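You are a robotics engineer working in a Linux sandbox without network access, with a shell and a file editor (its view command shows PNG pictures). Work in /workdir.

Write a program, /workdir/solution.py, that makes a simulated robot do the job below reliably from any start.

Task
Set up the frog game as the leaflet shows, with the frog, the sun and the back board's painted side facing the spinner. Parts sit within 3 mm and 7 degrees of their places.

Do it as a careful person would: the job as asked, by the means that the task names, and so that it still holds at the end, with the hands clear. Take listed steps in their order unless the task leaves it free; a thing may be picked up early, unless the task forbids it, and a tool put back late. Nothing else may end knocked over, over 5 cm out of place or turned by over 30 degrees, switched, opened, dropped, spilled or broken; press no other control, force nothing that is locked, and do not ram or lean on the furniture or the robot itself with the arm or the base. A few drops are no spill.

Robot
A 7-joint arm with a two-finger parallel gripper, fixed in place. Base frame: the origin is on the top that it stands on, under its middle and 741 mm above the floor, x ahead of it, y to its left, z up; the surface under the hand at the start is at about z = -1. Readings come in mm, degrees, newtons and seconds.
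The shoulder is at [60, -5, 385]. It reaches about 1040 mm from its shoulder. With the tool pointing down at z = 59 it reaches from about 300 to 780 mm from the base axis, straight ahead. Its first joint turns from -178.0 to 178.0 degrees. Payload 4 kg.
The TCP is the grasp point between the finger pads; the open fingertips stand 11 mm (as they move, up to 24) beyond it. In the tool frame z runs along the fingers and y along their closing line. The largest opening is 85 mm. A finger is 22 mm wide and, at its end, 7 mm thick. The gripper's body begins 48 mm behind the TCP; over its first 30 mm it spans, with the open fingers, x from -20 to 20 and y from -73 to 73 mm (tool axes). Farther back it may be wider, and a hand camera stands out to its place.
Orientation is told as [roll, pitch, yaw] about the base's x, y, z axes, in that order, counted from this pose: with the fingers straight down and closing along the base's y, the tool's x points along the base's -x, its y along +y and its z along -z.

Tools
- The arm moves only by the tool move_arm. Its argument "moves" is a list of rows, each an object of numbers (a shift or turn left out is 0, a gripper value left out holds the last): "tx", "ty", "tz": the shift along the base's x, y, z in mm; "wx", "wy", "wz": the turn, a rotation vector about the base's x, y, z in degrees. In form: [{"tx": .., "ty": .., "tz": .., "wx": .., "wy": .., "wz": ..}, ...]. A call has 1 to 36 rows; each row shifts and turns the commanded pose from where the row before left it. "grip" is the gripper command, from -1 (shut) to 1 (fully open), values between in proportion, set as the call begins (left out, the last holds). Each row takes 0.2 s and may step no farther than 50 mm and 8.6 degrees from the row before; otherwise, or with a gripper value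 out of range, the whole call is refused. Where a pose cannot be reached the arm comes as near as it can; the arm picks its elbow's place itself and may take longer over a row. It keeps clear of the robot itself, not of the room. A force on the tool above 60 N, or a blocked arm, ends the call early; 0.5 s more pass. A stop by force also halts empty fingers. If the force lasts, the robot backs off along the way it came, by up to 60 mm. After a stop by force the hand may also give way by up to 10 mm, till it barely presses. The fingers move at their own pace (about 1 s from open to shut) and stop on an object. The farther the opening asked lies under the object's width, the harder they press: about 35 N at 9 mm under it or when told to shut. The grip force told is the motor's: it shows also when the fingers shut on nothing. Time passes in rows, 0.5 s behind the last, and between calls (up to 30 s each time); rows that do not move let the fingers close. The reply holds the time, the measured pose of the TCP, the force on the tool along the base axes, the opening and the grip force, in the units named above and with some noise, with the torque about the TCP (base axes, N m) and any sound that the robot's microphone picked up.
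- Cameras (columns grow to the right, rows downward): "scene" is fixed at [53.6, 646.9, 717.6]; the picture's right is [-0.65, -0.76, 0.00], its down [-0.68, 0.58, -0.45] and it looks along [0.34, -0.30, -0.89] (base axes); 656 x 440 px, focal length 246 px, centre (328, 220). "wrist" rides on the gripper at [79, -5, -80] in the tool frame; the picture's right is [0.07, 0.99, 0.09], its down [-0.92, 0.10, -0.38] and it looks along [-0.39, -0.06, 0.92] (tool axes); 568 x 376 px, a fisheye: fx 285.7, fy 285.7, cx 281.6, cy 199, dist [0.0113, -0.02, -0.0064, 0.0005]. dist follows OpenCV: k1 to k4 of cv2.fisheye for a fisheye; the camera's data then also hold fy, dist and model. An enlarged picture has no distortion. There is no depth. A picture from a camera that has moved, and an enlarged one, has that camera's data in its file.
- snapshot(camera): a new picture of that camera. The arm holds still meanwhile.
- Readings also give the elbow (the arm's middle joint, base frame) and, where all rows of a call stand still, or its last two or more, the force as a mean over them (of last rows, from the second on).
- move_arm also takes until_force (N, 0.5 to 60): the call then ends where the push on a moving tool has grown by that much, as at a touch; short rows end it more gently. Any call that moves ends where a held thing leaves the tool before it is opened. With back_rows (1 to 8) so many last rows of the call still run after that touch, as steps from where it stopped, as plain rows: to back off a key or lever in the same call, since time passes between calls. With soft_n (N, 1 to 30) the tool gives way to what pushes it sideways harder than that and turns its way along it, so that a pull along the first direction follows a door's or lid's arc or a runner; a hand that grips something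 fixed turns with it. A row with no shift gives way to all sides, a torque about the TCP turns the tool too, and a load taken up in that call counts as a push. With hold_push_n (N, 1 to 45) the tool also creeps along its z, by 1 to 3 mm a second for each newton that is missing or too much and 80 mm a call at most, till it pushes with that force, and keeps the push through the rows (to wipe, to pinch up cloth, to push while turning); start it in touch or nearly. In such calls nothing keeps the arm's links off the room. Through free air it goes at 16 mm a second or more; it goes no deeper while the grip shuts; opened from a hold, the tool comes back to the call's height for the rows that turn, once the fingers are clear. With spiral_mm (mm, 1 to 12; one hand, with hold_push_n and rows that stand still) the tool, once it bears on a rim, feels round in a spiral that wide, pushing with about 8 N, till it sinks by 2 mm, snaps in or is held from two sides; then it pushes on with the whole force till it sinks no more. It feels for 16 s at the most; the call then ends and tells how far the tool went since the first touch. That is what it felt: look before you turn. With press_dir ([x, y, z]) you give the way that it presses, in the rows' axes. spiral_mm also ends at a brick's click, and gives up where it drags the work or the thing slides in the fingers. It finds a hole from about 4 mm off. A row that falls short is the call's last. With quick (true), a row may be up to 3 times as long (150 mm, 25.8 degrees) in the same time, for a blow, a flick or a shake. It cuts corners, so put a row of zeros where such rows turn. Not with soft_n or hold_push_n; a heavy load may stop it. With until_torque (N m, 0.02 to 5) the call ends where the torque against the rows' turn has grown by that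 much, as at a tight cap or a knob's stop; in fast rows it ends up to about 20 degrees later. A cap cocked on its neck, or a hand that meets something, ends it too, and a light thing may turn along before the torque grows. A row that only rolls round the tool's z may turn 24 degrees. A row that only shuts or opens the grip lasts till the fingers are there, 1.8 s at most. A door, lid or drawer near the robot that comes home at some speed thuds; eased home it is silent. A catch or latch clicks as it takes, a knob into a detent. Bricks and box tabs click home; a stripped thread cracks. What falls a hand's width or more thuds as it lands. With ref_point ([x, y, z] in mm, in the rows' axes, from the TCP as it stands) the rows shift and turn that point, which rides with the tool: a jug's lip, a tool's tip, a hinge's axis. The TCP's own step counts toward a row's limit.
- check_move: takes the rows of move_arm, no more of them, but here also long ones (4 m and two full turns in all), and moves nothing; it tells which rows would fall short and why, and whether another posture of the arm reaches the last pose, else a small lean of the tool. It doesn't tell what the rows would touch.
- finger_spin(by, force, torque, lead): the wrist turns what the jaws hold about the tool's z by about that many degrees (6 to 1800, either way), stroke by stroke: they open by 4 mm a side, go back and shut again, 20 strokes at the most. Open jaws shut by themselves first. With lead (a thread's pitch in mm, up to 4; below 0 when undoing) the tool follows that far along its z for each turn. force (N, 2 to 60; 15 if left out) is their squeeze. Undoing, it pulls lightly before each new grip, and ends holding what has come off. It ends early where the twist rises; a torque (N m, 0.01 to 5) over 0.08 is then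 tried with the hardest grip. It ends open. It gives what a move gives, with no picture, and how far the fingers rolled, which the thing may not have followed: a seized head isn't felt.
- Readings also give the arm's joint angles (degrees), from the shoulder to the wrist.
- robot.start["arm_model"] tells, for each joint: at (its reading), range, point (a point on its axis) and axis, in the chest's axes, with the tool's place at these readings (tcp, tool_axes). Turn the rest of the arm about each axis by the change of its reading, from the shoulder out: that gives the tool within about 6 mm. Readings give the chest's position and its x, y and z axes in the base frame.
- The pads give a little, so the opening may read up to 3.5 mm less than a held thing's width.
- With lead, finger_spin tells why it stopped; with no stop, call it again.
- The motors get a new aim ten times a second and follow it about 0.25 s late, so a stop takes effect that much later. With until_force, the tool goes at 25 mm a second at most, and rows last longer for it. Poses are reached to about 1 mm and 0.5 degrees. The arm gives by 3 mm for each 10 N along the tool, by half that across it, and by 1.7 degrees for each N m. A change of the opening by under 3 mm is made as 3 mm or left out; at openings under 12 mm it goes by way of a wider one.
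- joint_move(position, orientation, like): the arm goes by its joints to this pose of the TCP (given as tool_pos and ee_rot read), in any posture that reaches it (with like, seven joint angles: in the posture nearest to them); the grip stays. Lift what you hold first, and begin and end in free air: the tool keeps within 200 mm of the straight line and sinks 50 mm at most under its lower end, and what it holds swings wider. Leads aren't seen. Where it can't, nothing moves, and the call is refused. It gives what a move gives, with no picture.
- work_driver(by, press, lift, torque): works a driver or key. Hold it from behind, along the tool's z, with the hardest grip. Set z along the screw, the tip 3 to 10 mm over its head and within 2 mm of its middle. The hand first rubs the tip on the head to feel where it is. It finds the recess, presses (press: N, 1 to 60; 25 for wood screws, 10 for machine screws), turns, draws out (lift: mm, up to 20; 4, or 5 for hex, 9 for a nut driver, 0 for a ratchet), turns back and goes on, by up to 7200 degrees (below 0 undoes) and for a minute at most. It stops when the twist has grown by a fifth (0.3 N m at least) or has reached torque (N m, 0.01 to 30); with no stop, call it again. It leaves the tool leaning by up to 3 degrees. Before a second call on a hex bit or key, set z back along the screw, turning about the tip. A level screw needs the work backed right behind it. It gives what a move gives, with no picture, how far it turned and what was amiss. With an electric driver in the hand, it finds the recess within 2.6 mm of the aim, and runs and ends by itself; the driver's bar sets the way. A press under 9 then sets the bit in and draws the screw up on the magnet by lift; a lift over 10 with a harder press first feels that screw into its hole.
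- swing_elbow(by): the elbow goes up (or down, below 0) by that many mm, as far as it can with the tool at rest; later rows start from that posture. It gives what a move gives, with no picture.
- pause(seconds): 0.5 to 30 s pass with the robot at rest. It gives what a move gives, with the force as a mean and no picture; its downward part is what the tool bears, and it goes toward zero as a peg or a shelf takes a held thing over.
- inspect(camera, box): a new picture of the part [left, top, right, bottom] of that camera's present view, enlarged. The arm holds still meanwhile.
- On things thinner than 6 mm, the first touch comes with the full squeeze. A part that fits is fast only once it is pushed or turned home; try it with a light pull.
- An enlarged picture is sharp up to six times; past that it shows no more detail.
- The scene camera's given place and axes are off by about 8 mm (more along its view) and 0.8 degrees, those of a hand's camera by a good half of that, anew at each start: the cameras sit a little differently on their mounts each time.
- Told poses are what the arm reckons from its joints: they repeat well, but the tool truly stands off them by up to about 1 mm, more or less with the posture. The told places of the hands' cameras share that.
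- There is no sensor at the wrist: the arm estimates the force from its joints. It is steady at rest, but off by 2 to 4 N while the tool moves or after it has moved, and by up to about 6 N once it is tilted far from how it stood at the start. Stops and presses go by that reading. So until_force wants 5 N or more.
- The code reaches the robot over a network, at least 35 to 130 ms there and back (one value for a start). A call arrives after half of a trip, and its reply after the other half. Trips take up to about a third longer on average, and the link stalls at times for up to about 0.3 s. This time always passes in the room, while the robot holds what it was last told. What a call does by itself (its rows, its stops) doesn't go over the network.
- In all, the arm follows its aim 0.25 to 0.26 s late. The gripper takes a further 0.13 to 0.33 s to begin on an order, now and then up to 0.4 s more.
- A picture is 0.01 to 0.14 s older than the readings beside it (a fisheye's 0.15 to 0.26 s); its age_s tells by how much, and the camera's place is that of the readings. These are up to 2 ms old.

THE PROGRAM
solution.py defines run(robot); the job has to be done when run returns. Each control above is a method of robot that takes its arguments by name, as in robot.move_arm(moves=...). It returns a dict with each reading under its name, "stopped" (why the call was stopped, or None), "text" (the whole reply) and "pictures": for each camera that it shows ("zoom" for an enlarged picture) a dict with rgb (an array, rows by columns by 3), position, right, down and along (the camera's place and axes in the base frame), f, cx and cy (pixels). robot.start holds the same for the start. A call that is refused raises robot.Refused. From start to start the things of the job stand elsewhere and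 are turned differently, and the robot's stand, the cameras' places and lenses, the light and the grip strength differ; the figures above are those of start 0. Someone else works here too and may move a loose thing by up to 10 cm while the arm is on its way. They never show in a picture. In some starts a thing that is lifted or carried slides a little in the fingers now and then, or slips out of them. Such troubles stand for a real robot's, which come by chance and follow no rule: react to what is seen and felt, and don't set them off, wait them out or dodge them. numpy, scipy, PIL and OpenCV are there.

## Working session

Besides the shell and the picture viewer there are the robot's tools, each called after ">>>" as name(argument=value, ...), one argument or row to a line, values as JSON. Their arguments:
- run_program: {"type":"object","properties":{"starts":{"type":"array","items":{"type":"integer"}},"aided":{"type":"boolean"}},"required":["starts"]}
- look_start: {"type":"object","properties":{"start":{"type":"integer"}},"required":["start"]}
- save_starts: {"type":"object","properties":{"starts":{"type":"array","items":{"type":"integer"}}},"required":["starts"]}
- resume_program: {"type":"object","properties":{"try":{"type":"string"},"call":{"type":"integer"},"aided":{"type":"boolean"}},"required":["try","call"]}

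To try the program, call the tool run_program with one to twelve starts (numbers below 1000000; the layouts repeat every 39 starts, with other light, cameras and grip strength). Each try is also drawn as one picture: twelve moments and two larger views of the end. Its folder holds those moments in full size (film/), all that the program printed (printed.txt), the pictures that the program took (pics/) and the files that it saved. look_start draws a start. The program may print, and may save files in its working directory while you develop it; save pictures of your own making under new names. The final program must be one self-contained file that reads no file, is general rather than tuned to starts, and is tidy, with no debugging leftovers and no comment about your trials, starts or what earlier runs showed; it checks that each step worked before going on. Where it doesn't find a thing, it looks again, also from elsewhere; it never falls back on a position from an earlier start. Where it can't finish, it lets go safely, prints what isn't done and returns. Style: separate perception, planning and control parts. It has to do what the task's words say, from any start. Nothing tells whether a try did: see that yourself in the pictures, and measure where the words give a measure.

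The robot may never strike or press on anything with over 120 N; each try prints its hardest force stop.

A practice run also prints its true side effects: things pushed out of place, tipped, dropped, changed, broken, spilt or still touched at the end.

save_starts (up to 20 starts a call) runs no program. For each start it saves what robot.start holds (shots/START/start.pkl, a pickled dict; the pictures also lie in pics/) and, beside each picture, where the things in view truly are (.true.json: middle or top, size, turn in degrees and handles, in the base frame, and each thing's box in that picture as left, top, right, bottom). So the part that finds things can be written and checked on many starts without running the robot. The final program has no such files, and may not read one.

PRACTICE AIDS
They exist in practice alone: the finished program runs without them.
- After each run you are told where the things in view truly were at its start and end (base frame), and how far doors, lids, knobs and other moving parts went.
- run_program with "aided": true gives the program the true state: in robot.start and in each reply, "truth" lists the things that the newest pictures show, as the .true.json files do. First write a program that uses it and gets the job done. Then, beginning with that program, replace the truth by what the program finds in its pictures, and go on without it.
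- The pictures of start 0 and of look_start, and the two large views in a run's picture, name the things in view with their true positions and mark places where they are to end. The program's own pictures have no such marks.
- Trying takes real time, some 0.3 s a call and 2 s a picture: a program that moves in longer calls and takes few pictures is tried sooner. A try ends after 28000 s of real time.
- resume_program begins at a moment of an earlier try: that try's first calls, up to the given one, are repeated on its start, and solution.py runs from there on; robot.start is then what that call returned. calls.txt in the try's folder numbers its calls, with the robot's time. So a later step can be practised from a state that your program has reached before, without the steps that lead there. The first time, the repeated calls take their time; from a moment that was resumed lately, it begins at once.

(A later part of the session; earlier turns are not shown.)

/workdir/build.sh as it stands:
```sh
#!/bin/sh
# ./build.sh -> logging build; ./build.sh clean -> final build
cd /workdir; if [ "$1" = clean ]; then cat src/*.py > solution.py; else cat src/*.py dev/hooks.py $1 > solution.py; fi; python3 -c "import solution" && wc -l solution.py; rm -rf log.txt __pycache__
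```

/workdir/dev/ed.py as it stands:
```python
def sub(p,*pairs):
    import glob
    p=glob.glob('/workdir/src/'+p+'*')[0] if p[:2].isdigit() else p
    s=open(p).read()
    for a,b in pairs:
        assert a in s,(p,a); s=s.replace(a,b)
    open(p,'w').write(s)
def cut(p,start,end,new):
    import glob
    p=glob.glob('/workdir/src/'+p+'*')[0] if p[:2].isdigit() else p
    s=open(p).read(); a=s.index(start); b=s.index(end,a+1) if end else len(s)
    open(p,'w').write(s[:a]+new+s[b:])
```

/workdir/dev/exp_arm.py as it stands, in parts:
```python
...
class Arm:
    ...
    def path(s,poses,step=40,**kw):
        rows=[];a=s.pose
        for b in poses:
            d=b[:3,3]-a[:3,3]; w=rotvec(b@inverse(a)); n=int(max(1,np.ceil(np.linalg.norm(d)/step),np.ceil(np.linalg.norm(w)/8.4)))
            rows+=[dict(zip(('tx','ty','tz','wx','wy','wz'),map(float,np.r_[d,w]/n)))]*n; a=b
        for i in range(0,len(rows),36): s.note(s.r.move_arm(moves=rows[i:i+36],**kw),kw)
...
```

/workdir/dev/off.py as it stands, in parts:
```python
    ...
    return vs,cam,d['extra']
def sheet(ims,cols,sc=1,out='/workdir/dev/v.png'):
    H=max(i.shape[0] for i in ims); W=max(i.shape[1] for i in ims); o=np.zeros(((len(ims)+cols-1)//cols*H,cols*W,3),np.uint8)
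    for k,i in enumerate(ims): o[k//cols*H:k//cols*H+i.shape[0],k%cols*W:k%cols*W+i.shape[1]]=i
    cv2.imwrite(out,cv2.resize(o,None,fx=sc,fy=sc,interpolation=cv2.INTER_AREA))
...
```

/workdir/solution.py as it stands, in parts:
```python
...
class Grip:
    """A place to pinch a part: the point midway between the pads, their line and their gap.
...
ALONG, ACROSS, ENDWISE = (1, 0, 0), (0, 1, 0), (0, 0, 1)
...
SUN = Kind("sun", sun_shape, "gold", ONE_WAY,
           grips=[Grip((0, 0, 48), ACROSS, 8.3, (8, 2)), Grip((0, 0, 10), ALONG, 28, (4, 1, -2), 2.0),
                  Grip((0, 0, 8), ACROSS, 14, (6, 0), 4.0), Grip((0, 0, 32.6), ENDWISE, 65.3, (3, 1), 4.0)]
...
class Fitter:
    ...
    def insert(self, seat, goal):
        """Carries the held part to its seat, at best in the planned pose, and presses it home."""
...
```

```bash
cd /workdir && cat src/30_parts.py; cat dev/drop.py; cat dev/sum.sh
```

```text
# ======================================================================================
# Perception: the parts
# ======================================================================================

def chroma(view):
    """How red and how yellow each pixel is, whatever its brightness."""
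    red, green, blue = np.moveaxis(np.log(cv2.GaussianBlur(view.rgb, (0, 0), 1.0) + 8), -1, 0)
    return red - green, green - blue


def ramp(values, start, end):
    return np.clip((values - start) / (end - start), 0, 1)


CHROMA_CELL, CHROMA_CELLS = 0.015, 256


def chroma_cells(values):
    return tuple(np.clip(np.divide(values, CHROMA_CELL) + CHROMA_CELLS / 2, 0, CHROMA_CELLS - 1).astype(int))


class Palette:
    """The colours of the background, and that of the trays' wood, as sweeps over the trays show them."""

    def __init__(self, sweeps):
        counts, wood = np.zeros((CHROMA_CELLS, CHROMA_CELLS)), []
        for tray, views in sweeps.items():
            points = apply(tray.pose, column(ring(24), [(TRAY_HEIGHT, r, r) for r in range(10, 80, 10)]))
            for view in views:
                colours = chroma(view)
                np.add.at(counts, chroma_cells(colours), 1)
                wood += list(sample(np.dstack(colours), view.project(points)[None])[0])
        rare = np.uint8(counts < 0.002 * counts.sum())
        self.strangeness = cv2.distanceTransform(rare, cv2.DIST_L2, 5) * CHROMA_CELL
        self.wood = np.median(wood, axis=0)

    def paints(self, view):
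        """For each paint, how surely each pixel wears it, from 0 to 1."""
        redness, yellowness = chroma(view)
        redder, yellower = redness - self.wood[0], yellowness - self.wood[1]
        strange = self.strangeness[chroma_cells((redness, yellowness))]
        blue = ramp(strange, 0.04, 0.14) * ramp(-redness, 0.0, 0.08) * ramp(-yellowness, 0.04, 0.16)
        red = ramp(strange, 0.1, 0.25) * ramp(redness - 0.3 * yellowness, 0.35, 0.55)
        gold = (ramp(strange, 0.06, 0.2) * ramp(yellower - redder, 0.05, 0.22)
                * ramp(yellower, 0.08, 0.26) * ramp(redder, -0.34, -0.2))
        brown = (ramp(strange, 0.03, 0.08) * ramp(redness, 0.13, 0.22) * ramp(yellowness, 0.0, 0.1)
                 * (1 - gold) * ramp(redness - 0.3 * yellowness, 0.75, 0.6))
        return dict(blue=blue, red=red, gold=gold, flag=np.maximum(brown, ramp(blue, 0, 0.4)))


def silhouette(shape, pixels, size, count):
    """The mask of a shape's first pieces, given the pixels of its corners."""
    mask = np.zeros(size[::-1], np.uint8)
    fine = np.round(np.clip(pixels, -4000, 4000) * 16).astype(np.int32)
    for first, last in zip(shape.starts[:count], shape.starts[1:]):
        cv2.fillConvexPoly(mask, cv2.convexHull(fine[first:last]), 1, shift=4)
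    return mask


def outline(shape, view, pose, count):
    """Points of the shape on the outline of its first pieces, and the outward normals there."""
    pixels = view.pixels(apply(pose, shape.corners))
    spacing = max(3.0, min(np.ptp(pixels, axis=0).max(), 700) / 70)
    points, normals = [], []
    for first, last in zip(shape.starts[:count], shape.starts[1:]):
        loop = first + cv2.convexHull(pixels[first:last].astype(np.float32), returnPoints=False)[:, 0]
        ends = np.c_[loop, np.roll(loop, -1)]
        sides = pixels[ends[:, 1]] - pixels[ends[:, 0]]
        marks = np.r_[0, np.cumsum(np.minimum(np.linalg.norm(sides, axis=1), 2000))]
        along = np.interp(np.arange(spacing / 2, marks[-1], spacing), marks, np.arange(len(marks)))
        side = along.astype(int)
        start, end = shape.corners[ends[side].T]
        points.append(start + (end - start) * (along - side)[:, None])
        normals.append(unit(sides[side, ::-1] * [1, -1]))
    points, normals = np.vstack(points), np.vstack(normals)
    if not len(points):
        return points, normals
    beyond = view.pixels(apply(pose, points))[:, None] + normals[:, None] * [[2.0], [4.0]]
    outer = ~sample(silhouette(shape, pixels, view.size, count), beyond).any(axis=1)
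    return points[outer], normals[outer]


def part_edges(view, pose, reach, part, count, blockers):
    """Picture edges along a part's outline; those with its paint on the inside count most."""
    def strength(view, lines):
        colours = np.sqrt(sample(view.rgb, lines) + 8)
        contrast = np.linalg.norm(gaussian_filter1d(colours, 2.2, axis=1, order=1), axis=2) / 0.06
        paint = np.pad(sample(view.paints[part.kind.paint], lines), ((0, 0), (6, 6)), "edge")
        return contrast * (0.5 + paint[:, :-12]) * (1 - 0.8 * paint[:, 12:])

    points, normals = outline(part.shape, view, pose, count)
    rays = apply(pose, points)
    depth = max(apply(pose, part.shape.middle)[2], 80)
    return trace(view, points, view.pixels(rays), normals, view.shows(rays, blockers),
                 max(2.5, reach * view.focal / depth), strength)


def tilt_of(pose):
    return angle_between(pose[:3, 2], UP)


def fit_part(part, views, pose, blockers, tilt=12.0, reaches=(5, 3, 2, 1.2, 0.7)):
    """A part's pose near a guess, and the fit; tilt is the doubt about how it leans.

    Each view may be off a little by itself, as the arm's told poses are.
    """
    middle = shift(*part.shape.middle)
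    cameras = [inverse(view.pose) for view in views]

    def placed(values):
        return moved(pose @ middle, values) @ inverse(middle)

    def seeming(values, i):
        return shift(*values[6 + 2 * i:8 + 2 * i]) @ cameras[i] @ placed(values)

    count = part.shape.unsunk if tilt_of(pose) < 30 else len(part.shape.pieces)
    fit = fit_edges(views, seeming, functools.partial(part_edges, part=part, count=count, blockers=blockers),
                    [6, 6, 6, tilt, tilt, 12] + [0.3, 0.3] * len(views), reaches)
    return placed(fit.values), fit


def has_left(part, views, blockers):
    """Whether the views show a part's last place without the part."""
    fit = fit_part(part, views, part.pose, blockers, 1.0, (2, 1))[1]
    return fit.coverage > 0.35 * len(views) and fit.support < 0.47


def settle_part(part, views, pose, blockers):
    """Fits a part freely, then as standing upright if it nearly does; gives pose and fit."""
    wide = max(5.0, part.shape.radius / 10)
    pose, fit = fit_part(part, views, pose, blockers, reaches=np.geomspace(wide, 0.7, 6))
    pose = min((pose @ same for same in part.kind.symmetries), key=lambda p: round(tilt_of(p)))
    if tilt_of(pose) < 3.0:
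        middle = shift(*part.shape.middle)
        level = moved(pose @ middle, np.r_[0, 0, 0, rotvec(swing(pose[:3, 2], UP))]) @ inverse(middle)
        level, level_fit = fit_part(part, views, level, blockers, 0.01, (1.5, 0.7))
        if level_fit.support > fit.support - 0.08:
            return level, level_fit
    return pose, fit


def fit_held(part, view, hold, pivot, spreads, reaches):
    """A held part's pose in the tool frame, near a guess, as (support, pose).

    The spreads count in the pivot's frame. The part may also just seem a little off in size.
    """
    middle = shift(*part.shape.middle)
    from_tool = inverse(view.camera.mount)

    def placed(values):
        return pivot @ nudge(values) @ inverse(pivot) @ hold

    def seeming(values, _):
        return from_tool @ placed(values) @ middle @ scaled(1 + values[6]) @ inverse(middle)

    fit = fit_edges([view], seeming,
                    functools.partial(part_edges, part=part, count=len(part.shape.pieces), blockers=()),
                    [*spreads, 0.007], reaches)
    return fit.support, placed(fit.values)


def hold_seen(part, view, grasp):
    """How a part sits in the fingers: as taken, unless the view shows that it has slid or swung."""
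    pivot = shift(*grasp.point) @ swing(UP, -view.tool[2, :3] * [1, 0, 1])
    askew = 4.0 if grasp.grip.rounded else 0.4

    def slid(doubt, swung, aside, down):
        guess = pivot @ shift(aside, 0, down) @ turn(y=swung) @ inverse(pivot) @ grasp.hold
        support, hold = fit_held(part, view, guess, pivot, [doubt, 0.4, 7, askew, 3, askew],
                                 (6, 4, 2.5, 1.5, 1, 0.6))
        return support - np.hypot(aside, down) / 300 - abs(swung) / 400 - doubt / 90, hold

    kept = fit_held(part, view, grasp.hold, pivot, [0.4] * 3 + [0.01] * 3, (2, 1.5, 1, 0.6))[0]
    best = (max(kept + 0.11, 0.5), grasp.hold)
    searches = [(1.0, [0.7], [0], [0], range(0, 25, 6)),
                (0.92, [0.7], (-15, 15, -30, 30, -45, 45), [0], range(0, 25, 6)),
                (0.85, [5], range(-30, 31, 15), range(-21, 22, 7), range(-14, 15, 7))]
    for enough, *guesses in searches:
        if best[0] < enough:
            best = max(best, *itertools.starmap(slid, itertools.product(*guesses)), key=first_of)
    return best[1]


def front_votes(part, views, pose, blockers):
    """Above 0 if the views show the painted side where the pose has it, below if opposite."""
    votes = 0.0
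    for (vote, side), view in itertools.product(zip((1, -1), TWO_WAYS), views):
        marked, plain = (apply(inverse(view.pose) @ pose @ side, np.multiply(points, part.shape.scale))
                         for points in part.kind.marks)
        seen = view.shows(marked, blockers) & view.shows(plain, blockers)
        facing = unit(marked.mean(axis=0)) @ (inverse(view.pose) @ pose @ side)[:3, 1]
        if facing > 0.25 and seen.mean() > 0.6:
            colours = np.log(sample(view.rgb, view.pixels(np.array([marked[seen], plain[seen]]))) + 8)
            bluer = np.median(np.subtract(*(colours[..., 2] - colours[..., 0])))
            votes += vote * facing * (2 if bluer > 0.28 else -1 if abs(bluer) < 0.14 else 0)
    return votes


def paint_spots(views, part, low, high, blockers):
    """Places in a box where the views agree on a part's paint, the clearest first."""
    paint, size = part.kind.paint, min(part.shape.radius, 60)
    axes = [np.arange(start, end + 1, 7.0) for start, end in zip(low, high)]
    points = np.stack(np.meshgrid(*axes, indexing="ij"), axis=-1).reshape(-1, 3)
    levels, witnesses = np.zeros(len(points)), np.zeros(len(points))
    for view in views:
        rays = apply(inverse(view.pose), points)
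        seen = view.shows(rays, blockers)
        if seen.any():
            blur = size / 4 * view.focal / np.median(rays[seen, 2])
            columns, rows = view.pixels(rays[seen]).astype(int).T
            smooth = cv2.GaussianBlur(view.paints[paint], (0, 0), blur)
            levels[seen] += np.log(smooth[rows, columns] + 0.01)
            witnesses += seen
    levels = np.exp(levels / np.maximum(witnesses, 1)) * np.minimum(witnesses, 2) / 2
    spots = []
    while levels.max() > 0.12 and len(spots) < 6:
        spots.append(points[levels.argmax()])
        levels[np.hypot(*(points - spots[-1])[:, :2].T) < 1.3 * size] = 0
    return spots


class Window:
    """A small, coarse copy of a view's paint map around a spot, for matching silhouettes."""
    HALF, PATTERN = 52, 28

    def __init__(self, view, part, spot, blockers):
        self.view, self.shape, self.spot = view, part.shape, spot
        self.from_base = inverse(view.pose)
        ray = apply(self.from_base, spot)
        self.step = part.shape.radius / 22 * view.focal * np.linalg.norm(ray) / ray[2] ** 2
        self.centre = view.pixels(ray)
        ticks = np.arange(-self.HALF, self.HALF + 1) * self.step
        pixels = self.centre + np.dstack(np.meshgrid(ticks, ticks))
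        rays = np.dstack([(pixels - view.centre) / view.focal, np.ones(pixels.shape[:2])])
        near = unit(rays.reshape(-1, 3)) * (np.linalg.norm(ray) - min(part.shape.radius, 40))
        seen = view.shows(near, blockers).reshape(pixels.shape[:2])
        paint = view.paints[part.kind.paint]
        if part.kind is BACK_BOARD:  # fill in the flag's white stripe
            paint = cv2.morphologyEx(paint, cv2.MORPH_CLOSE, np.ones((round(2 * self.step) * 2 + 1,) * 2))
        paint = cv2.GaussianBlur(paint, (0, 0), 0.4 * self.step)
        self.paint = (sample(paint, pixels) - 0.5) * seen
        self.weight = seen[self.HALF - 12:self.HALF + 13, self.HALF - 12:self.HALF + 13].mean()

    def offsets(self, points):
        return (self.view.pixels(apply(self.from_base, self.spot + points)) - self.centre) / self.step

    def match(self, corners):
        """For each shift, how well paint inside and none around fits the turned shape."""
        size = 2 * self.PATTERN + 1
        fine = silhouette(self.shape, 3 * (self.offsets(corners) + self.PATTERN) + 1,
                          (3 * size, 3 * size), self.shape.painted)
        inside = cv2.resize(fine.astype(np.float32), (size, size), interpolation=cv2.INTER_AREA)
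        around = cv2.dilate(inside, np.ones((7, 7))) - inside
        pattern = inside / max(inside.sum(), 1) - around / max(around.sum(), 1)
        return cv2.matchTemplate(self.paint, pattern, cv2.TM_CCORR)


def match_part(part, views, spot, attitudes, blockers):
    """For each attitude the best place near a spot, as (likeness, pose), the best first."""
    facing = [view for view in views if angle_between(view.pose[:3, 2], spot - view.pose[:3, 3]) < 60]
    windows = [Window(view, part, spot, blockers) for view in facing]
    windows = [window for window in windows if window.weight > 0.3]
    if not windows:
        return []
    ticks = np.linspace(-0.8, 0.8, 21) * part.shape.radius
    shifts = np.array(list(itertools.product(ticks, ticks, np.linspace(-24, 24, 21))))
    lookups = []
    for window in windows:
        span = window.HALF - window.PATTERN
        lookups.append((window.offsets(shifts) + span).astype(np.float32).reshape(441, 21, 2))
    weight = sum(window.weight for window in windows)
    matches = []
    for turned in attitudes:
        corners = apply(turned, part.shape.corners - part.shape.middle)
        likeness = sum(cv2.remap(window.match(corners), lookup, None, cv2.INTER_LINEAR)
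                       for window, lookup in zip(windows, lookups))
        pose = shift(*(spot + shifts[likeness.argmax()])) @ turned @ shift(*-part.shape.middle)
        matches.append((likeness.max() / weight, pose))
    return sorted(matches, key=first_of, reverse=True)


def attitudes_of(kind, upright):
    """Turns of a part to try: standing upright, or else lying in any way."""
    if upright:
        return [turn(z=yaw) for yaw in range(0, 360 if kind is FROG else 180, 6)]
    same = kind.symmetries if kind.marks is None else TWO_WAYS
    ups = []
    for up in unit(sorted(itertools.product(range(-2, 3), repeat=3), key=np.count_nonzero)[1:]):
        if all(angle_between(twin[:3, :3] @ up, other) > 17 for twin in same for other in ups):
            ups.append(up)
    return [turn(z=yaw) @ swing(up, UP) for up in ups for yaw in range(0, 360, 15)]


SURE, LIKELY = 0.72, 0.62


def quality_of(fit):
    """From 0 to 1: how well a fit shows that the part is there."""
    return fit.support * ramp(fit.coverage, 0.3, 1.0)


def locate(part, views, spot, blockers, upright):
    """The pose near a spot that best explains the views, as (quality, pose)."""
    found, tried = [(0.0, None)], []
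    matches = match_part(part, views, spot, attitudes_of(part.kind, upright), blockers)
    for likeness, pose in matches:
        if likeness < max(0.25, matches[0][0] - 0.15) or len(tried) == (7 if upright else 14):
            break
        if all(difference(pose, other)[1] > 25 for other in tried):
            tried.append(pose)
            pose, fit = settle_part(part, views, pose, blockers)
            found.append((quality_of(fit) * ramp(likeness, 0.0, 0.4), pose))
    return max(found, key=first_of)


def relocate(part, views, blockers):
    """A part near its last pose, as (quality, pose): as it was, else standing, else lying."""
    pose, fit = settle_part(part, views, part.pose, blockers)
    best = (quality_of(fit), pose)
    if best[0] < 0.93:
        best = max(best, locate(part, views, part.middle, blockers, True), key=first_of)
    if best[0] < SURE:
        spots = paint_spots(views, part, part.middle - 60, part.middle + 60, blockers)
        for spot in spots[:2]:
            best = max(best, locate(part, views, spot, blockers, False), key=first_of)
    return best


# ======================================================================================
# Perception: the trays and the leaflet
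# ======================================================================================

def edge_distances(view):
    """For each of 12 directions, how many pixels it is to an edge that runs that way."""
    colours = cv2.GaussianBlur(np.log(view.rgb + 8), (0, 0), 1.3) * 500
    rates = [cv2.Sobel(colours, cv2.CV_32F, *order) for order in ((1, 0), (0, 1))]
    channel = np.hypot(*rates).argmax(axis=2)[..., None]
    across, down = (np.take_along_axis(rate, channel, 2)[..., 0].astype(np.int16) for rate in rates)
    edges = cv2.Canny(across, down, 45, 90, L2gradient=True) > 0
    ways = np.degrees(np.arctan2(across, -down))
    return np.array([cv2.distanceTransform(
        np.uint8(~(edges & (np.abs(wrap(2 * (ways - way))) < 26))), cv2.DIST_L2, 3)
        for way in range(0, 180, 15)])


def bare_ground(view, things):
    """Which pixels show none of the things."""
    covered = np.zeros(view.size[::-1], np.uint8)
    for thing in things:
        if apply(inverse(view.pose), thing.corners)[:, 2].min() > 20:
            covered |= silhouette(thing.shape, view.project(thing.corners), view.size, thing.shape.unsunk)
    return cv2.dilate(covered, np.ones((9, 9))) == 0


def spot_outline(views, polygon, guess, things):
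    """The pose on the table, near a guess, at which a polygon's sides lie on picture edges."""
    sides = np.repeat(np.roll(polygon, -1, axis=0) - polygon, 10, axis=0)
    points = np.repeat(polygon, 10, axis=0) + sides * np.tile(np.linspace(0.05, 0.95, 10), 4)[:, None]
    maps = [(edge_distances(view), bare_ground(view, things)) for view in views]
    for step, count, turns in ((8.0, 17, range(-30, 31, 3)), (2.0, 5, range(-3, 4))):
        ticks = np.arange(-count, count + 1) * step
        shifts = np.array(list(itertools.product(ticks, ticks, [0])))
        options = []
        for pose in (guess @ turn(z=yaw) for yaw in turns):
            score = np.zeros(len(shifts))
            for view, (distances, bare) in zip(views, maps):
                pixels, ahead = (view.project(apply(pose, points + lead * sides) + shifts[:, None])
                                 for lead in (0, 0.01))
                way = np.round(heading((ahead - pixels).T).T / 15).astype(int) % 12
                inside = np.all((pixels > 0) & (pixels < view.size - 1), axis=-1)
                columns, rows = np.moveaxis(pixels.astype(int) * inside[..., None], -1, 0)
                slack = 1.2 * step * view.focal / np.linalg.norm(view.pose[:3, 3] - pose[:3, 3])
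                nearness = ramp(distances[way, rows, columns], slack, 0)
                score += np.where(inside & bare[rows, columns], nearness, 0.35).sum(axis=1)
            options.append((score.max(), shift(*shifts[score.argmax()]) @ pose))
        guess = max(options, key=first_of)[1]
    return guess



# ---- development only: let go of parts on the way, to practise recovery ----
_carry=Fitter.carry; DROP={}
def carry(self,goals):
    arm=self.arm
    if not DROP:
        rng=DROP['rng']=np.random.default_rng(int(abs(RB[0].start['tool_pos'][0])*10)+SEED)
        DROP['todo']=list(SETS[rng.integers(len(SETS))]); log('! DROPS',DROP['todo'])
    if arm.held.kind.name in DROP['todo'] and TAG[0]=='insert':
        DROP['todo'].remove(arm.held.kind.name)
        way=self.carry_way(arm.tool,arm.held,arm.grasp,goals[0]); k=max(1,int(len(way)*DROP['rng'].uniform(0.1,1)))
        arm.follow(way[:k],30); log('! DROP',arm.held.kind.name,k,len(way),f'#{RB[0].n}')
        arm.robot.move_arm(moves=[STILL],grip=float(min(1,2*(arm.gap+12)/85-1))); arm.robot.move_arm(moves=[dict(tz=15.)]*2); arm.shut()
    return _carry(self,goals)
Fitter.carry=carry
SEED=2; SETS=[('frog','spinner','bridge','sun'),('post','back board','sun'),('frog','back board')]
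#!/bin/sh
# short digest of the logs of a run batch: ./dev/sum.sh 015
cd /workdir; for d in runs/$1*; do echo "== $d $(grep '= calibrate' $d/log.txt | tail -1 | sed 's/.*s=\([0-9.]* sup=[0-9.]*\).*, \(......\).*/s=\1 true \2/') $(tail -1 $d/log.txt | cut -c1-22)"
python3 - $d <<'PY'
import sys,re
L=open(sys.argv[1]+'/log.txt').read().split('\n'); out=[]; seat=''; miss=[]; n=0
for l in L:
    m=re.match(r'  #(\d+)',l)
    if m: n=m[1]
    f=lambda s:[float(x) for x in re.search(r'\[(.*?)\]',s)[1].split()]
    if l.startswith('> fill'): seat=l[7:].split(' #')[0]
    if l.startswith('= fill'): miss.append(f(l)[0])
    if l.startswith('! ') and not l.startswith('! fill'): out.append(f'{seat}: {l[2:90]}')
    if l.startswith('! fill') and (not out or l[-15:] not in out[-1]): out.append(f'{seat}: {l[2:90]}')
    if l.startswith('= lower') and abs(f(l)[2])>2.5: out.append(f'{seat} #{n}: {l[2:]}')
    if l.startswith('= press_home False'): out.append(f'{seat} #{n}: {l[2:]}')
    if l.startswith('= hold_seen'):
        v=f(l); s=float(re.search(r'sup=([\d.]+)',l)[1])
        if max(map(abs,v))>2.2 or s<.7: out.append(f'{seat} #{n}: held {v} {s} '+l.split('|')[-1][:24])
    if l.startswith('= relocate') and float(re.search(r'q=([\d.]+)',l)[1])<.76: out.append(f'{seat} #{n}: {l[16:130]}')
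    if 'REFUSED' in l or 'Traceback' in l: out.append(l[:90])
print('   miss',miss)
for o in out[:14]: print('   ',re.sub(' +',' ',o))
PY
done
```

```bash
cd /workdir && python3 - <<'E'
import sys; sys.path.insert(0,'/workdir/dev')
from ed import *
sub('15',('Grip((0, 0, 10), ALONG, 28, (4, 1, -2), 2.0)','Grip((0, 0, 10), ALONG, 28, (4, 1), 7.0)'))
E
./build.sh clean; cat dev/hooks.py | head -80; awk 'length>120' solution.py | wc -l; python3 -m pyflakes solution.py 2>&1 | head; ls runs | tail -3; df -h /workdir | tail -1
```

```text
2175 solution.py

# ---- development hooks ----
import pickle, time as _time
LOG=open('log.txt','w'); RECS=[]; TRUTH={}; TAG=['']
np.set_printoptions(suppress=True,precision=2,linewidth=200)
def log(*a): print(*a,file=LOG,flush=True)
class Spy:
    def __init__(s,r): s._r=r; s.start=r.start; s.Refused=r.Refused; s.n=0; s.t=0; s.truth=r.start.get('truth')
    def __getattr__(s,name):
        def call(**kw):
            s.n+=1
            try: L=getattr(s._r,name)(**kw)
            except s._r.Refused as e: log(f'  #{s.n} REFUSED',name,e); raise
            if L.get('truth'): s.truth=L['truth']
            k={a:(len(b) if a=='moves' else b) for a,b in kw.items() if a not in('position','orientation','like')}
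            if 'tool_pos' in L:
                s.t=L['time']
                ex=[l[:110] for l in L['text'].split('\n') if l.split(':')[0] not in('time','tool_pos','ee_rot','ft_force','torque','finger_gap','grasp_force','joint angles','elbow','chest position','chest axes','mean force',"joints allow a turn about the tool's z of")]
                log(f'  #{s.n}',L['time'],name[:5],k,L['tool_pos'],L['ee_rot'],'F',L['ft_force'],'gap',L['finger_gap'],L['grasp_force'],'J',np.round(L['joint angles']).astype(int),ex or '')
            elif name=='check_move' and 'would fall short' in L: log(f'  #{s.n} check',L['text'][:300])
            return L
        return call
_picture=Arm.picture
def picture(self,points):
    v=_picture(self,points); v.n=self.robot.n
    RECS.append(dict(n=v.n,tag=TAG[0],focal=v.focal,centre=v.centre,tool=v.tool,gap=self.gap,truth=self.robot.truth))
    log(f'  #{v.n} picture {TAG[0]} f={v.focal:.0f}')
    return v
Arm.picture=picture
KN={'spinner post':'post','brass frog':'frog','painted back board':'back board','sun face':'sun'}
def six(P): return np.r_[P[:3,3],rotvec(P)].round(1)
def near_truth(rb,part,P):
    c=apply(P,(part.shape.corners.min(0)+part.shape.corners.max(0))/2); T=[t for t in (rb.truth or []) if KN.get(t['name'],t['name'])==part.kind.name]
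    s=f'{part.kind.name} c={c.round(1)} yaw={heading(P[:3,0]):.1f} tilt={tilt_of(P):.1f}'
    if T: t=min(T,key=lambda t:np.linalg.norm(c-t['centre'])); s+=f" | err {(c-t['centre']).round(1)} yaw {t['yaw']} tilt {t['tilt']}"
    return s
RB=[None]; TRUTH['calls']=[]
def wrapm(cls,name,post=None,tag=None):
    f=getattr(cls,name)
    def g(self,*a,**k):
        old=TAG[0]; TAG[0]=name+(' '+tag(self,*a) if tag else ''); log(f'> {TAG[0]} #{RB[0].n} t={RB[0].t}')
        try: r=f(self,*a,**k)
        except StepFailed as e: log(f'! {name} failed #{RB[0].n}: {e}'); raise
        finally: TAG[0]=old
        if post: log('=',name,post(self,r,*a))
        return r
    setattr(cls,name,g)
def wrapf(name,post):
    f=globals()[name]
    def g(*a,**k):
        t=_time.process_time(); r=f(*a,**k); log('=',name,f'{_time.process_time()-t:.1f}s',post(r,*a)); return r
    globals()[name]=g
def dump(sc): return dict(scale=sc.scale,deck=sc.deck.pose,leaflet=sc.leaflet.pose,trays={k:t.pose for k,t in sc.trays.items()},parts=[p.pose for p in sc.parts],filled={s.name:sc.parts.index(p) for s,p in sc.filled.items()})
def keep(kind,**k): TRUTH['calls'].append(dict(kind=kind,n=RB[0].n,scene=dump(JOB[0].scene),**k)); return ''
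JOB=[None]; _ji=Job.__init__
def ji(s,r): _ji(s,r); JOB[0]=s
Job.__init__=ji
wrapf('calibrate',lambda r,*a:f'{six(r[0])} deck {six(r[1])} s={r[2]:.4f} sup={r[3].support:.3f} n={len(a[0])} '+str([(t['centre'],t['size'][0]/260) for t in RB[0].truth or [] if 'deck' in t['name']]))
wrapf('fit_deck',lambda r,*a:f'{r[1].values.round(1)} sup={r[1].support:.2f} cov={r[1].coverage:.2f}')
wrapf('relocate',lambda r,p,V,b:keep('relocate',part=JOB[0].scene.parts.index(p),views=[v.n for v in V],pose=r[1],q=r[0])+f'q={r[0]:.2f} '+near_truth(RB[0],p,r[1]))
wrapf('locate',lambda r,p,V,spot,b,up:f'{p.kind.name} {spot.round()} up={up} q={r[0]:.2f}')
wrapf('front_votes',lambda r,*a:round(r,2))
wrapf('hold_seen',lambda r,p,v,g:keep('held',part=JOB[0].scene.parts.index(p),views=[v.n],guess=g.hold,point=g.point,rounded=g.grip.rounded,pose=r)+f'{p.kind.name} {six(shift(*-g.point)@r@inverse(g.hold)@shift(*g.point))} sup={fit_held(p,v,r,np.eye(4),[.4]*3+[.01]*3,(1.5,.6))[0]:.2f} '+near_truth(RB[0],p,v.tool@r))
wrapm(Scout,'measure_deck'); wrapm(Scout,'find_leaflet'); wrapm(Scout,'find_deck'); wrapm(Scout,'sweep')
wrapm(Scout,'take_stock',lambda s,r,V,m,*a:keep('stock',views=[v.n for v in V],middle=m)+str([p.kind.name for p in s.scene.parts if p.pose is None]))
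wrapm(Scout,'study',tag=lambda s,p,*a:p.kind.name)
wrapm(Fitter,'choose',lambda s,r,p,*a:keep('choose',part=s.scene.parts.index(p))+(f'cost {r.cost:.1f} g{p.kind.grips.index(r.grasp.grip)} {p.kind.name} tilt {tilt_of(p.pose):.0f}>{tilt_of(r.goal):.0f} gcost {r.grasp.cost} open {r.opening} skew {r.skew} pick {to_polar(r.grasp.tool(p.pose)).round()} put {to_polar(r.grasp.tool(r.goal)).round()}' if r else 'NONE'))
wrapm(Fitter,'pick',lambda s,r,*a:f'gap {s.arm.gap} width {s.arm.grasp.width:.1f}'); wrapm(Fitter,'check_hold')
wrapm(Fitter,'insert'); wrapm(Fitter,'drag'); wrapm(Fitter,'release'); wrapm(Fitter,'set_aside'); wrapm(Scout,'review',lambda s,r:[x.name for x in s.scene.filled]); wrapm(Scout,'find_tray')
for _n in('lower','press_home'): wrapm(Fitter,_n,lambda s,r,goal,*a:f'{r} {six(inverse(goal)@s.arm.tool@s.arm.grasp.hold)}')
_trim=Arm.trim
def trim(s,goal):
    e=(goal-s.tool)[:3,3]; n=s.robot.n; _trim(s,goal); log('  trim',e.round(1),'->',(goal-s.tool)[:3,3].round(1),s.robot.n-n)
Arm.trim=trim
wrapm(Job,'fill',lambda s,r,seat:f'{seat.name} miss {np.round(s.scene.miss(s.scene.filled[seat].pose,seat),1)}',tag=lambda s,seat:seat.name)
_run=run
def run(robot):
    import traceback
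    RB[0]=Spy(robot)
    try: _run(RB[0])
0
python3.13: No module named pyflakes
020_start62
020_start65
020_start69
/dev/vda        252G  4.7G   77G   6% /
```

>>> run_program(
  starts=[1014,1015,1016,1017,1018,1019,1020,1021,1022,1023,1024,1025],
)

```text
start 1014: the program ran to its end; ended at 499 s after 385 calls; force stops 0; side effects: none; picture: runs/021_start1014/film.png
truly, at the start (base frame, mm): frog game deck middle [294.0, 418.0, 28.0], turned -87.0 degrees; spinner post middle [319.0, 732.0, 29.0], turned -8.0 degrees; spinner post middle [285.0, 215.0, 29.0], turned -166.0 degrees; spinner middle [250.0, 135.0, 31.0], turned -173.0 degrees; bridge middle [181.0, 720.0, 30.0], turned -178.0 degrees; bridge middle [185.0, 625.0, 30.0], turned 2.0 degrees; brass frog middle [318.0, 641.0, 34.0], turned -178.0 degrees; painted back board middle [293.0, 98.0, 56.0], turned 3.0 degrees; sun face middle [357.0, 177.0, 50.0], turned 80.0 degrees; frog game leaflet middle [535.0, 406.0, 131.0], turned -91.0 degrees; frog board middle [258.0, 676.0, 7.0], turned -88.0 degrees; spinner board middle [289.0, 161.0, 14.0], turned -87.0 degrees
truly, at the end (base frame, mm): frog game deck middle [294.0, 417.0, 28.0], turned -87.0 degrees; spinner post middle [232.0, 379.0, 71.0], turned -87.0 degrees; spinner post middle [228.0, 449.0, 71.0], turned -86.0 degrees; spinner middle [230.0, 414.0, 87.0], turned -87.0 degrees; bridge middle [247.0, 320.0, 72.0], turned 94.0 degrees; bridge middle [235.0, 509.0, 72.0], turned -86.0 degrees; brass frog middle [313.0, 419.0, 76.0], turned -87.0 degrees; painted back board middle [383.0, 423.0, 97.0], turned -87.0 degrees; sun face middle [382.0, 424.0, 171.0], turned -86.0 degrees; frog board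 middle [258.0, 676.0, 7.0], turned -88.0 degrees; spinner board middle [289.0, 162.0, 14.0], turned -87.0 degrees
The frog game is set up.

start 1015: the program ran to its end; ended at 471 s after 365 calls; force stops 0; side effects: none; picture: runs/021_start1015/film.png
truly, at the start (base frame, mm): frog game deck middle [535.0, 43.0, 24.0], turned -141.0 degrees; spinner post middle [833.0, 197.0, 25.0], turned 41.0 degrees; spinner post middle [366.0, -81.0, 25.0], turned 41.0 degrees; spinner middle [322.0, -16.0, 26.0], turned 53.0 degrees; bridge middle [750.0, 286.0, 26.0], turned 131.0 degrees; bridge middle [687.0, 231.0, 26.0], turned 131.0 degrees; brass frog middle [770.0, 149.0, 30.0], turned 131.0 degrees; painted back board middle [282.0, -139.0, 48.0], turned -56.0 degrees; sun face middle [388.0, -168.0, 43.0], turned 20.0 degrees
truly, at the end (base frame, mm): frog game deck middle [535.0, 43.0, 24.0], turned -141.0 degrees; spinner post middle [476.0, 67.0, 61.0], turned 39.0 degrees; spinner post middle [524.0, 106.0, 61.0], turned 39.0 degrees; spinner middle [500.0, 87.0, 76.0], turned 39.0 degrees; bridge middle [442.0, 28.0, 62.0], turned 39.0 degrees; bridge middle [571.0, 131.0, 62.0], turned 39.0 degrees; brass frog middle [545.0, 31.0, 66.0], turned -142.0 degrees; painted back board middle [584.0, -17.0, 85.0], turned -141.0 degrees; sun face middle [584.0, -16.0, 150.0], turned -141.0 degrees; frog board middle [761.0, 209.0, 6.0], turned -139.0 degrees; spinner board middle [328.0, -107.0, 12.0], turned -146.0 degrees
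The frog game is set up.

start 1016: the program ran to its end; ended at 466 s after 362 calls; force stops 0; side effects: none; picture: runs/021_start1016/film.png
truly, at the start (base frame, mm): frog game deck middle [458.0, -11.0, 18.0], turned -142.0 degrees; spinner post middle [736.0, 176.0, 19.0], turned 133.0 degrees; spinner post middle [292.0, -133.0, 19.0], turned 42.0 degrees; spinner middle [263.0, -168.0, 20.0], turned 107.0 degrees; bridge middle [643.0, 264.0, 20.0], turned 133.0 degrees; bridge middle [580.0, 202.0, 20.0], turned -46.0 degrees; brass frog middle [673.0, 121.0, 24.0], turned 134.0 degrees; painted back board middle [222.0, -215.0, 43.0], turned -41.0 degrees; sun face middle [332.0, -178.0, 38.0], turned 48.0 degrees; frog game leaflet middle [676.0, -150.0, 123.0], turned -137.0 degrees; frog board middle [660.0, 184.0, -1.0], turned -136.0 degrees; spinner board middle [260.0, -170.0, 5.0], turned -131.0 degrees
truly, at the end (base frame, mm): frog game deck middle [459.0, -11.0, 18.0], turned -142.0 degrees; spinner post middle [397.0, 16.0, 57.0], turned 38.0 degrees; spinner post middle [448.0, 56.0, 57.0], turned 38.0 degrees; spinner middle [423.0, 36.0, 72.0], turned -142.0 degrees; bridge middle [359.0, -26.0, 58.0], turned 38.0 degrees; bridge middle [498.0, 81.0, 58.0], turned -142.0 degrees; brass frog middle [470.0, -24.0, 62.0], turned -142.0 degrees; painted back board middle [509.0, -75.0, 82.0], turned -142.0 degrees; sun face middle [509.0, -75.0, 150.0], turned -142.0 degrees; frog board middle [660.0, 184.0, -1.0], turned -136.0 degrees; spinner board middle [260.0, -170.0, 5.0], turned -131.0 degrees
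The frog game is set up.

start 1017: the program ran to its end; ended at 636 s after 454 calls; force stops 0; side effects: none; picture: runs/021_start1017/film.png
truly, at the start (base frame, mm): frog game deck middle [551.0, -13.0, 26.0], turned -150.0 degrees; spinner post middle [849.0, 99.0, 27.0], turned 42.0 degrees; spinner post middle [374.0, -113.0, 27.0], turned -157.0 degrees; spinner middle [297.0, -60.0, 29.0], turned 58.0 degrees; bridge middle [774.0, 216.0, 29.0], turned 120.0 degrees; bridge middle [691.0, 168.0, 29.0], turned -60.0 degrees; brass frog middle [768.0, 57.0, 33.0], turned 120.0 degrees; painted back board middle [270.0, -169.0, 54.0], turned -62.0 degrees; sun face middle [396.0, -198.0, 48.0], turned 28.0 degrees; frog board middle [770.0, 127.0, 5.0], turned -150.0 degrees; spinner board middle [327.0, -138.0, 12.0], turned -152.0 degrees
truly, at the end (base frame, mm): frog game deck middle [551.0, -12.0, 26.0], turned -150.0 degrees; spinner post middle [488.0, 25.0, 69.0], turned -150.0 degrees; spinner post middle [550.0, 61.0, 69.0], turned -150.0 degrees; spinner middle [518.0, 42.0, 86.0], turned 30.0 degrees; bridge middle [442.0, -14.0, 70.0], turned -150.0 degrees; bridge middle [607.0, 82.0, 70.0], turned -150.0 degrees; brass frog middle [561.0, -29.0, 74.0], turned -149.0 degrees; painted back board middle [596.0, -89.0, 96.0], turned -150.0 degrees; sun face middle [597.0, -89.0, 171.0], turned -150.0 degrees; frog board middle [770.0, 127.0, 5.0], turned -150.0 degrees; spinner board middle [327.0, -138.0, 12.0], turned -152.0 degrees
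truly, parts that move: pizza box front wall turns from 90 (shut) to 0 (open) degrees: -0 at the start, -0 to -0 on the way, -0 at the end; pizza box inner wall turns from 90 (shut) to 0 (open) degrees: 0 at the start, 0 to 0 on the way, 0 at the end
spinner: it does not go into its seat; trying again.
The frog game is set up.

start 1018: the program ran to its end; ended at 490 s after 366 calls; force stops 0; side effects: none; picture: runs/021_start1018/film.png
truly, at the start (base frame, mm): frog game deck middle [510.0, -37.0, 21.0], turned -139.0 degrees; spinner post middle [783.0, 103.0, 22.0], turned 37.0 degrees; spinner post middle [336.0, -156.0, 22.0], turned 123.0 degrees; spinner middle [297.0, -81.0, 23.0], turned 38.0 degrees; bridge middle [705.0, 199.0, 23.0], turned 127.0 degrees; bridge middle [636.0, 148.0, 23.0], turned -53.0 degrees; brass frog middle [715.0, 58.0, 27.0], turned 127.0 degrees; painted back board middle [247.0, -212.0, 46.0], turned -57.0 degrees; sun face middle [360.0, -201.0, 41.0], turned 46.0 degrees; frog game leaflet middle [610.0, -261.0, 127.0], turned -142.0 degrees; spinner board middle [295.0, -181.0, 8.0], turned -147.0 degrees; frog board middle [711.0, 120.0, 2.0], turned -143.0 degrees
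truly, at the end (base frame, mm): frog game deck middle [509.0, -38.0, 21.0], turned -139.0 degrees; spinner post middle [448.0, -15.0, 59.0], turned 41.0 degrees; spinner post middle [495.0, 25.0, 59.0], turned -139.0 degrees; spinner middle [472.0, 5.0, 74.0], turned 41.0 degrees; bridge middle [413.0, -57.0, 60.0], turned 41.0 degrees; bridge middle [543.0, 54.0, 60.0], turned -139.0 degrees; brass frog middle [520.0, -51.0, 64.0], turned -137.0 degrees; painted back board middle [561.0, -98.0, 83.0], turned -139.0 degrees; sun face middle [561.0, -98.0, 149.0], turned -139.0 degrees; frog board middle [711.0, 120.0, 2.0], turned -143.0 degrees; spinner board middle [295.0, -181.0, 8.0], turned -147.0 degrees
The frog game is set up.

start 1019: the program ran to its end; ended at 491 s after 376 calls; force stops 0; side effects: none; picture: runs/021_start1019/film.png
truly, at the start (base frame, mm): frog game deck middle [507.0, 267.0, 23.0], turned -123.0 degrees; spinner post middle [675.0, 496.0, 24.0], turned -31.0 degrees; spinner post middle [369.0, 86.0, 24.0], turned 151.0 degrees; spinner middle [298.0, 158.0, 25.0], turned -57.0 degrees; bridge middle [567.0, 554.0, 25.0], turned 150.0 degrees; bridge middle [524.0, 481.0, 25.0], turned -30.0 degrees; brass frog middle [630.0, 429.0, 29.0], turned 150.0 degrees; painted back board middle [318.0, -5.0, 48.0], turned -29.0 degrees; sun face middle [423.0, 7.0, 43.0], turned 70.0 degrees; frog game leaflet middle [685.0, 116.0, 130.0], turned -121.0 degrees; spinner board middle [346.0, 45.0, 11.0], turned -119.0 degrees
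truly, at the end (base frame, mm): frog game deck middle [507.0, 267.0, 23.0], turned -123.0 degrees; spinner post middle [443.0, 271.0, 61.0], turned -123.0 degrees; spinner post middle [477.0, 324.0, 61.0], turned -123.0 degrees; spinner middle [460.0, 297.0, 75.0], turned -123.0 degrees; bridge middle [422.0, 222.0, 62.0], turned -123.0 degrees; bridge middle [513.0, 363.0, 62.0], turned -123.0 degrees; brass frog middle [521.0, 258.0, 65.0], turned -123.0 degrees; painted back board middle [572.0, 225.0, 84.0], turned -123.0 degrees; sun face middle [572.0, 224.0, 150.0], turned -123.0 degrees; frog board middle [603.0, 484.0, 5.0], turned -120.0 degrees; spinner board middle [346.0, 45.0, 11.0], turned -119.0 degrees; frog game leaflet middle [685.0, 116.0, 130.0], turned -121.0 degrees
The frog game is set up.

start 1020: the program ran to its end; ended at 521 s after 386 calls; force stops 0; side effects: none; picture: runs/021_start1020/film.png
truly, at the start (base frame, mm): frog game deck middle [551.0, -32.0, 25.0], turned -150.0 degrees; spinner post middle [849.0, 80.0, 26.0], turned -53.0 degrees; spinner post middle [363.0, -123.0, 26.0], turned -67.0 degrees; spinner middle [299.0, -88.0, 28.0], turned 32.0 degrees; bridge middle [783.0, 189.0, 28.0], turned 119.0 degrees; bridge middle [706.0, 146.0, 28.0], turned -61.0 degrees; brass frog middle [774.0, 44.0, 31.0], turned 119.0 degrees; painted back board middle [268.0, -175.0, 51.0], turned -61.0 degrees; sun face middle [359.0, -190.0, 46.0], turned -157.0 degrees; frog game leaflet middle [710.0, -242.0, 131.0], turned -153.0 degrees; spinner board middle [319.0, -147.0, 13.0], turned -151.0 degrees
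truly, at the end (base frame, mm): frog game deck middle [551.0, -32.0, 25.0], turned -150.0 degrees; spinner post middle [494.0, 3.0, 65.0], turned -150.0 degrees; spinner post middle [550.0, 34.0, 65.0], turned 30.0 degrees; spinner middle [522.0, 18.0, 80.0], turned 30.0 degrees; bridge middle [452.0, -34.0, 66.0], turned 30.0 degrees; bridge middle [602.0, 54.0, 66.0], turned -150.0 degrees; brass frog middle [561.0, -47.0, 69.0], turned -148.0 degrees; painted back board middle [593.0, -103.0, 89.0], turned -150.0 degrees; sun face middle [592.0, -103.0, 157.0], turned -150.0 degrees; spinner board middle [319.0, -147.0, 13.0], turned -151.0 degrees
The frog game is set up.

start 1021: the program ran to its end; ended at 498 s after 359 calls; force stops 0; side effects: none; picture: runs/021_start1021/film.png
truly, at the start (base frame, mm): frog game deck middle [525.0, 54.0, 24.0], turned -136.0 degrees; spinner post middle [776.0, 256.0, 25.0], turned 52.0 degrees; spinner post middle [368.0, -80.0, 25.0], turned 138.0 degrees; spinner middle [298.0, -88.0, 26.0], turned 17.0 degrees; bridge middle [674.0, 348.0, 26.0], turned 136.0 degrees; bridge middle [608.0, 279.0, 26.0], turned -44.0 degrees; brass frog middle [710.0, 195.0, 30.0], turned 136.0 degrees; painted back board middle [291.0, -167.0, 51.0], turned -42.0 degrees; sun face middle [405.0, -136.0, 46.0], turned 62.0 degrees; spinner board middle [333.0, -120.0, 10.0], turned -132.0 degrees; frog game leaflet middle [700.0, -124.0, 127.0], turned -136.0 degrees
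truly, at the end (base frame, mm): frog game deck middle [525.0, 54.0, 24.0], turned -136.0 degrees; spinner post middle [456.0, 77.0, 66.0], turned 44.0 degrees; spinner post middle [507.0, 125.0, 66.0], turned -136.0 degrees; spinner middle [482.0, 101.0, 83.0], turned 44.0 degrees; bridge middle [420.0, 27.0, 68.0], turned 44.0 degrees; bridge middle [556.0, 158.0, 68.0], turned -136.0 degrees; brass frog middle [539.0, 41.0, 71.0], turned -136.0 degrees; painted back board middle [585.0, -10.0, 93.0], turned -136.0 degrees; sun face middle [585.0, -10.0, 166.0], turned -136.0 degrees; frog board middle [694.0, 262.0, 3.0], turned -134.0 degrees; spinner board middle [333.0, -120.0, 10.0], turned -132.0 degrees
The frog game is set up.

start 1022: the program ran to its end; ended at 513 s after 373 calls; force stops 0; side effects: none; picture: runs/021_start1022/film.png
truly, at the start (base frame, mm): frog game deck middle [542.0, 73.0, 27.0], turned -135.0 degrees; spinner post middle [803.0, 256.0, 28.0], turned -42.0 degrees; spinner post middle [388.0, -65.0, 28.0], turned -122.0 degrees; spinner middle [306.0, -38.0, 30.0], turned 57.0 degrees; bridge middle [700.0, 351.0, 30.0], turned 135.0 degrees; bridge middle [631.0, 283.0, 30.0], turned -45.0 degrees; brass frog middle [734.0, 195.0, 34.0], turned 135.0 degrees; painted back board middle [304.0, -149.0, 55.0], turned -45.0 degrees; sun face middle [434.0, -142.0, 50.0], turned 45.0 degrees; spinner board middle [350.0, -103.0, 13.0], turned -135.0 degrees; frog board middle [719.0, 264.0, 6.0], turned -135.0 degrees; frog game leaflet middle [764.0, -88.0, 130.0], turned -134.0 degrees
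truly, at the end (base frame, mm): frog game deck middle [542.0, 73.0, 27.0], turned -135.0 degrees; spinner post middle [471.0, 94.0, 70.0], turned -135.0 degrees; spinner post middle [522.0, 145.0, 70.0], turned -135.0 degrees; spinner middle [496.0, 120.0, 87.0], turned 45.0 degrees; bridge middle [436.0, 44.0, 72.0], turned 45.0 degrees; bridge middle [573.0, 179.0, 72.0], turned -136.0 degrees; brass frog middle [555.0, 59.0, 76.0], turned -138.0 degrees; painted back board middle [605.0, 10.0, 97.0], turned -135.0 degrees; sun face middle [605.0, 10.0, 173.0], turned -135.0 degrees; frog board middle [719.0, 264.0, 6.0], turned -135.0 degrees; spinner board middle [350.0, -103.0, 13.0], turned -135.0 degrees
The frog game is set up.

start 1023: the program ran to its end; ended at 455 s after 367 calls; force stops 0; side effects: none; picture: runs/021_start1023/film.png
truly, at the start (base frame, mm): frog game deck middle [472.0, 133.0, 18.0], turned -127.0 degrees; spinner post middle [674.0, 340.0, 19.0], turned -136.0 degrees; spinner post middle [301.0, -51.0, 19.0], turned -28.0 degrees; spinner middle [223.0, -43.0, 20.0], turned -124.0 degrees; bridge middle [567.0, 410.0, 20.0], turned 144.0 degrees; bridge middle [516.0, 338.0, 20.0], turned -36.0 degrees; brass frog middle [622.0, 275.0, 24.0], turned 144.0 degrees; painted back board middle [248.0, -144.0, 43.0], turned -30.0 degrees; sun face middle [364.0, -125.0, 38.0], turned 77.0 degrees; frog board middle [598.0, 334.0, -1.0], turned -126.0 degrees; frog game leaflet middle [661.0, -3.0, 123.0], turned -123.0 degrees
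truly, at the end (base frame, mm): frog game deck middle [472.0, 133.0, 18.0], turned -127.0 degrees; spinner post middle [444.0, 194.0, 57.0], turned -127.0 degrees; spinner post middle [405.0, 143.0, 57.0], turned 53.0 degrees; spinner middle [425.0, 168.0, 72.0], turned -127.0 degrees; bridge middle [381.0, 92.0, 58.0], turned 53.0 degrees; bridge middle [485.0, 233.0, 58.0], turned -127.0 degrees; brass frog middle [485.0, 123.0, 62.0], turned -126.0 degrees; painted back board middle [537.0, 85.0, 81.0], turned -127.0 degrees; sun face middle [537.0, 85.0, 150.0], turned -127.0 degrees; frog board middle [598.0, 334.0, -1.0], turned -126.0 degrees
The frog game is set up.

start 1024: the program ran to its end; ended at 456 s after 371 calls; force stops 0; side effects: none; picture: runs/021_start1024/film.png
truly, at the start (base frame, mm): frog game deck middle [547.0, 207.0, 23.0], turned -123.0 degrees; spinner post middle [741.0, 410.0, 24.0], turned 53.0 degrees; spinner post middle [386.0, 19.0, 24.0], turned 137.0 degrees; spinner middle [321.0, 80.0, 25.0], turned -52.0 degrees; bridge middle [641.0, 479.0, 25.0], turned -38.0 degrees; bridge middle [590.0, 412.0, 25.0], turned -37.0 degrees; brass frog middle [689.0, 349.0, 28.0], turned 148.0 degrees; painted back board middle [315.0, -56.0, 47.0], turned -43.0 degrees; sun face middle [414.0, -48.0, 42.0], turned 52.0 degrees; frog game leaflet middle [675.0, -8.0, 130.0], turned -126.0 degrees; spinner board middle [354.0, -15.0, 11.0], turned -133.0 degrees
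truly, at the end (base frame, mm): frog game deck middle [547.0, 207.0, 23.0], turned -123.0 degrees; spinner post middle [517.0, 263.0, 60.0], turned 57.0 degrees; spinner post middle [484.0, 212.0, 60.0], turned -123.0 degrees; spinner middle [500.0, 237.0, 75.0], turned -123.0 degrees; bridge middle [464.0, 162.0, 61.0], turned 57.0 degrees; bridge middle [553.0, 302.0, 61.0], turned -123.0 degrees; brass frog middle [561.0, 199.0, 65.0], turned -122.0 degrees; painted back board middle [613.0, 165.0, 84.0], turned -123.0 degrees; sun face middle [613.0, 166.0, 149.0], turned -123.0 degrees; frog board middle [668.0, 406.0, 4.0], turned -127.0 degrees; spinner board middle [354.0, -15.0, 11.0], turned -133.0 degrees
truly, parts that move: bread bin lid turns from 0 (shut) to 78 (open) degrees: -0 at the start, -0 to -0 on the way, -0 at the end
The frog game is set up.

start 1025: the program ran to its end; ended at 458 s after 371 calls; force stops 0; side effects: none; picture: runs/021_start1025/film.png
truly, at the start (base frame, mm): frog game deck middle [596.0, 42.0, 19.0], turned -150.0 degrees; spinner post middle [901.0, 233.0, 17.0], turned 14.0 degrees; spinner post middle [398.0, -48.0, 20.0], turned 35.0 degrees; spinner middle [351.0, -15.0, 21.0], turned 13.0 degrees; bridge middle [771.0, 282.0, 21.0], turned 124.0 degrees; bridge middle [701.0, 234.0, 21.0], turned -56.0 degrees; brass frog middle [774.0, 143.0, 25.0], turned 124.0 degrees; painted back board middle [324.0, -119.0, 44.0], turned -46.0 degrees; sun face middle [418.0, -113.0, 39.0], turned 34.0 degrees; frog game leaflet middle [732.0, -152.0, 126.0], turned -147.0 degrees; spinner board middle [364.0, -80.0, 7.0], turned -136.0 degrees
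truly, at the end (base frame, mm): frog game deck middle [596.0, 42.0, 19.0], turned -150.0 degrees; spinner post middle [541.0, 75.0, 57.0], turned 30.0 degrees; spinner post middle [595.0, 106.0, 57.0], turned 30.0 degrees; spinner middle [568.0, 90.0, 71.0], turned 29.0 degrees; bridge middle [500.0, 41.0, 58.0], turned -151.0 degrees; bridge middle [645.0, 124.0, 58.0], turned -150.0 degrees; brass frog middle [604.0, 27.0, 61.0], turned -151.0 degrees; painted back board middle [635.0, -26.0, 80.0], turned -150.0 degrees; sun face middle [635.0, -25.0, 145.0], turned -150.0 degrees; frog board middle [772.0, 204.0, 1.0], turned -146.0 degrees; spinner board middle [364.0, -80.0, 7.0], turned -136.0 degrees
truly, parts that move: pizza box inner wall turns from 90 (shut) to 0 (open) degrees: 0 at the start, 0 to 0 on the way, 0 at the end; pizza box front wall turns from 90 (shut) to 0 (open) degrees: -0 at the start, -0 to -0 on the way, -0 at the end
The frog game is set up.
```

```bash
cd /workdir && ls runs/021_start1017 runs/021_start1017/film; ls runs/021_start1017/pics | wc -l; grep -n "spiral" runs/021_start1017/calls.txt | cut -c1-200 | head; head -c 600 runs/021_start1017/calls.txt
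```

```text
runs/021_start1017:
calls.txt
film
film.png
pics
printed.txt
solution.py

runs/021_start1017/film:
00_0s.png
01_31s.png
02_62s.png
03_90s.png
04_122s.png
05_152s.png
06_195s.png
07_249s.png
08_336s.png
09_430s.png
10_534s.png
11_636s.png
182
1 1.9 s move_arm
2 9.9 s joint_move
3 10.9 s pause
4 10.9 s inspect
5 11.7 s check_move
6 16.9 s move_arm
7 19.1 s joint_move
8 20.1 s pause
9 20.2 s inspect
10 21.1 s check_move
11 24.0 s move_arm
12 25.0 s pause
13 25.1 s inspect
14 25.8 s check_move
15 29.0 s move_arm
16 31.4 s joint_move
17 32.4 s pause
18 32.5 s inspect
19 33.2 s check_move
20 35.3 s move_arm
21 36.4 s pause
22 36.4 s inspect
23 37.2 s check_move
24 40.2 s move_arm
25 41.2 s pause
26 41.3 s inspect
27 42.0 s check_move
28 45.0 s move_arm
29 47.1 s joint_move
30 48.1 s pause
31 48.1 s inspect
32 49.2 s check_move
33 55.8 s
```

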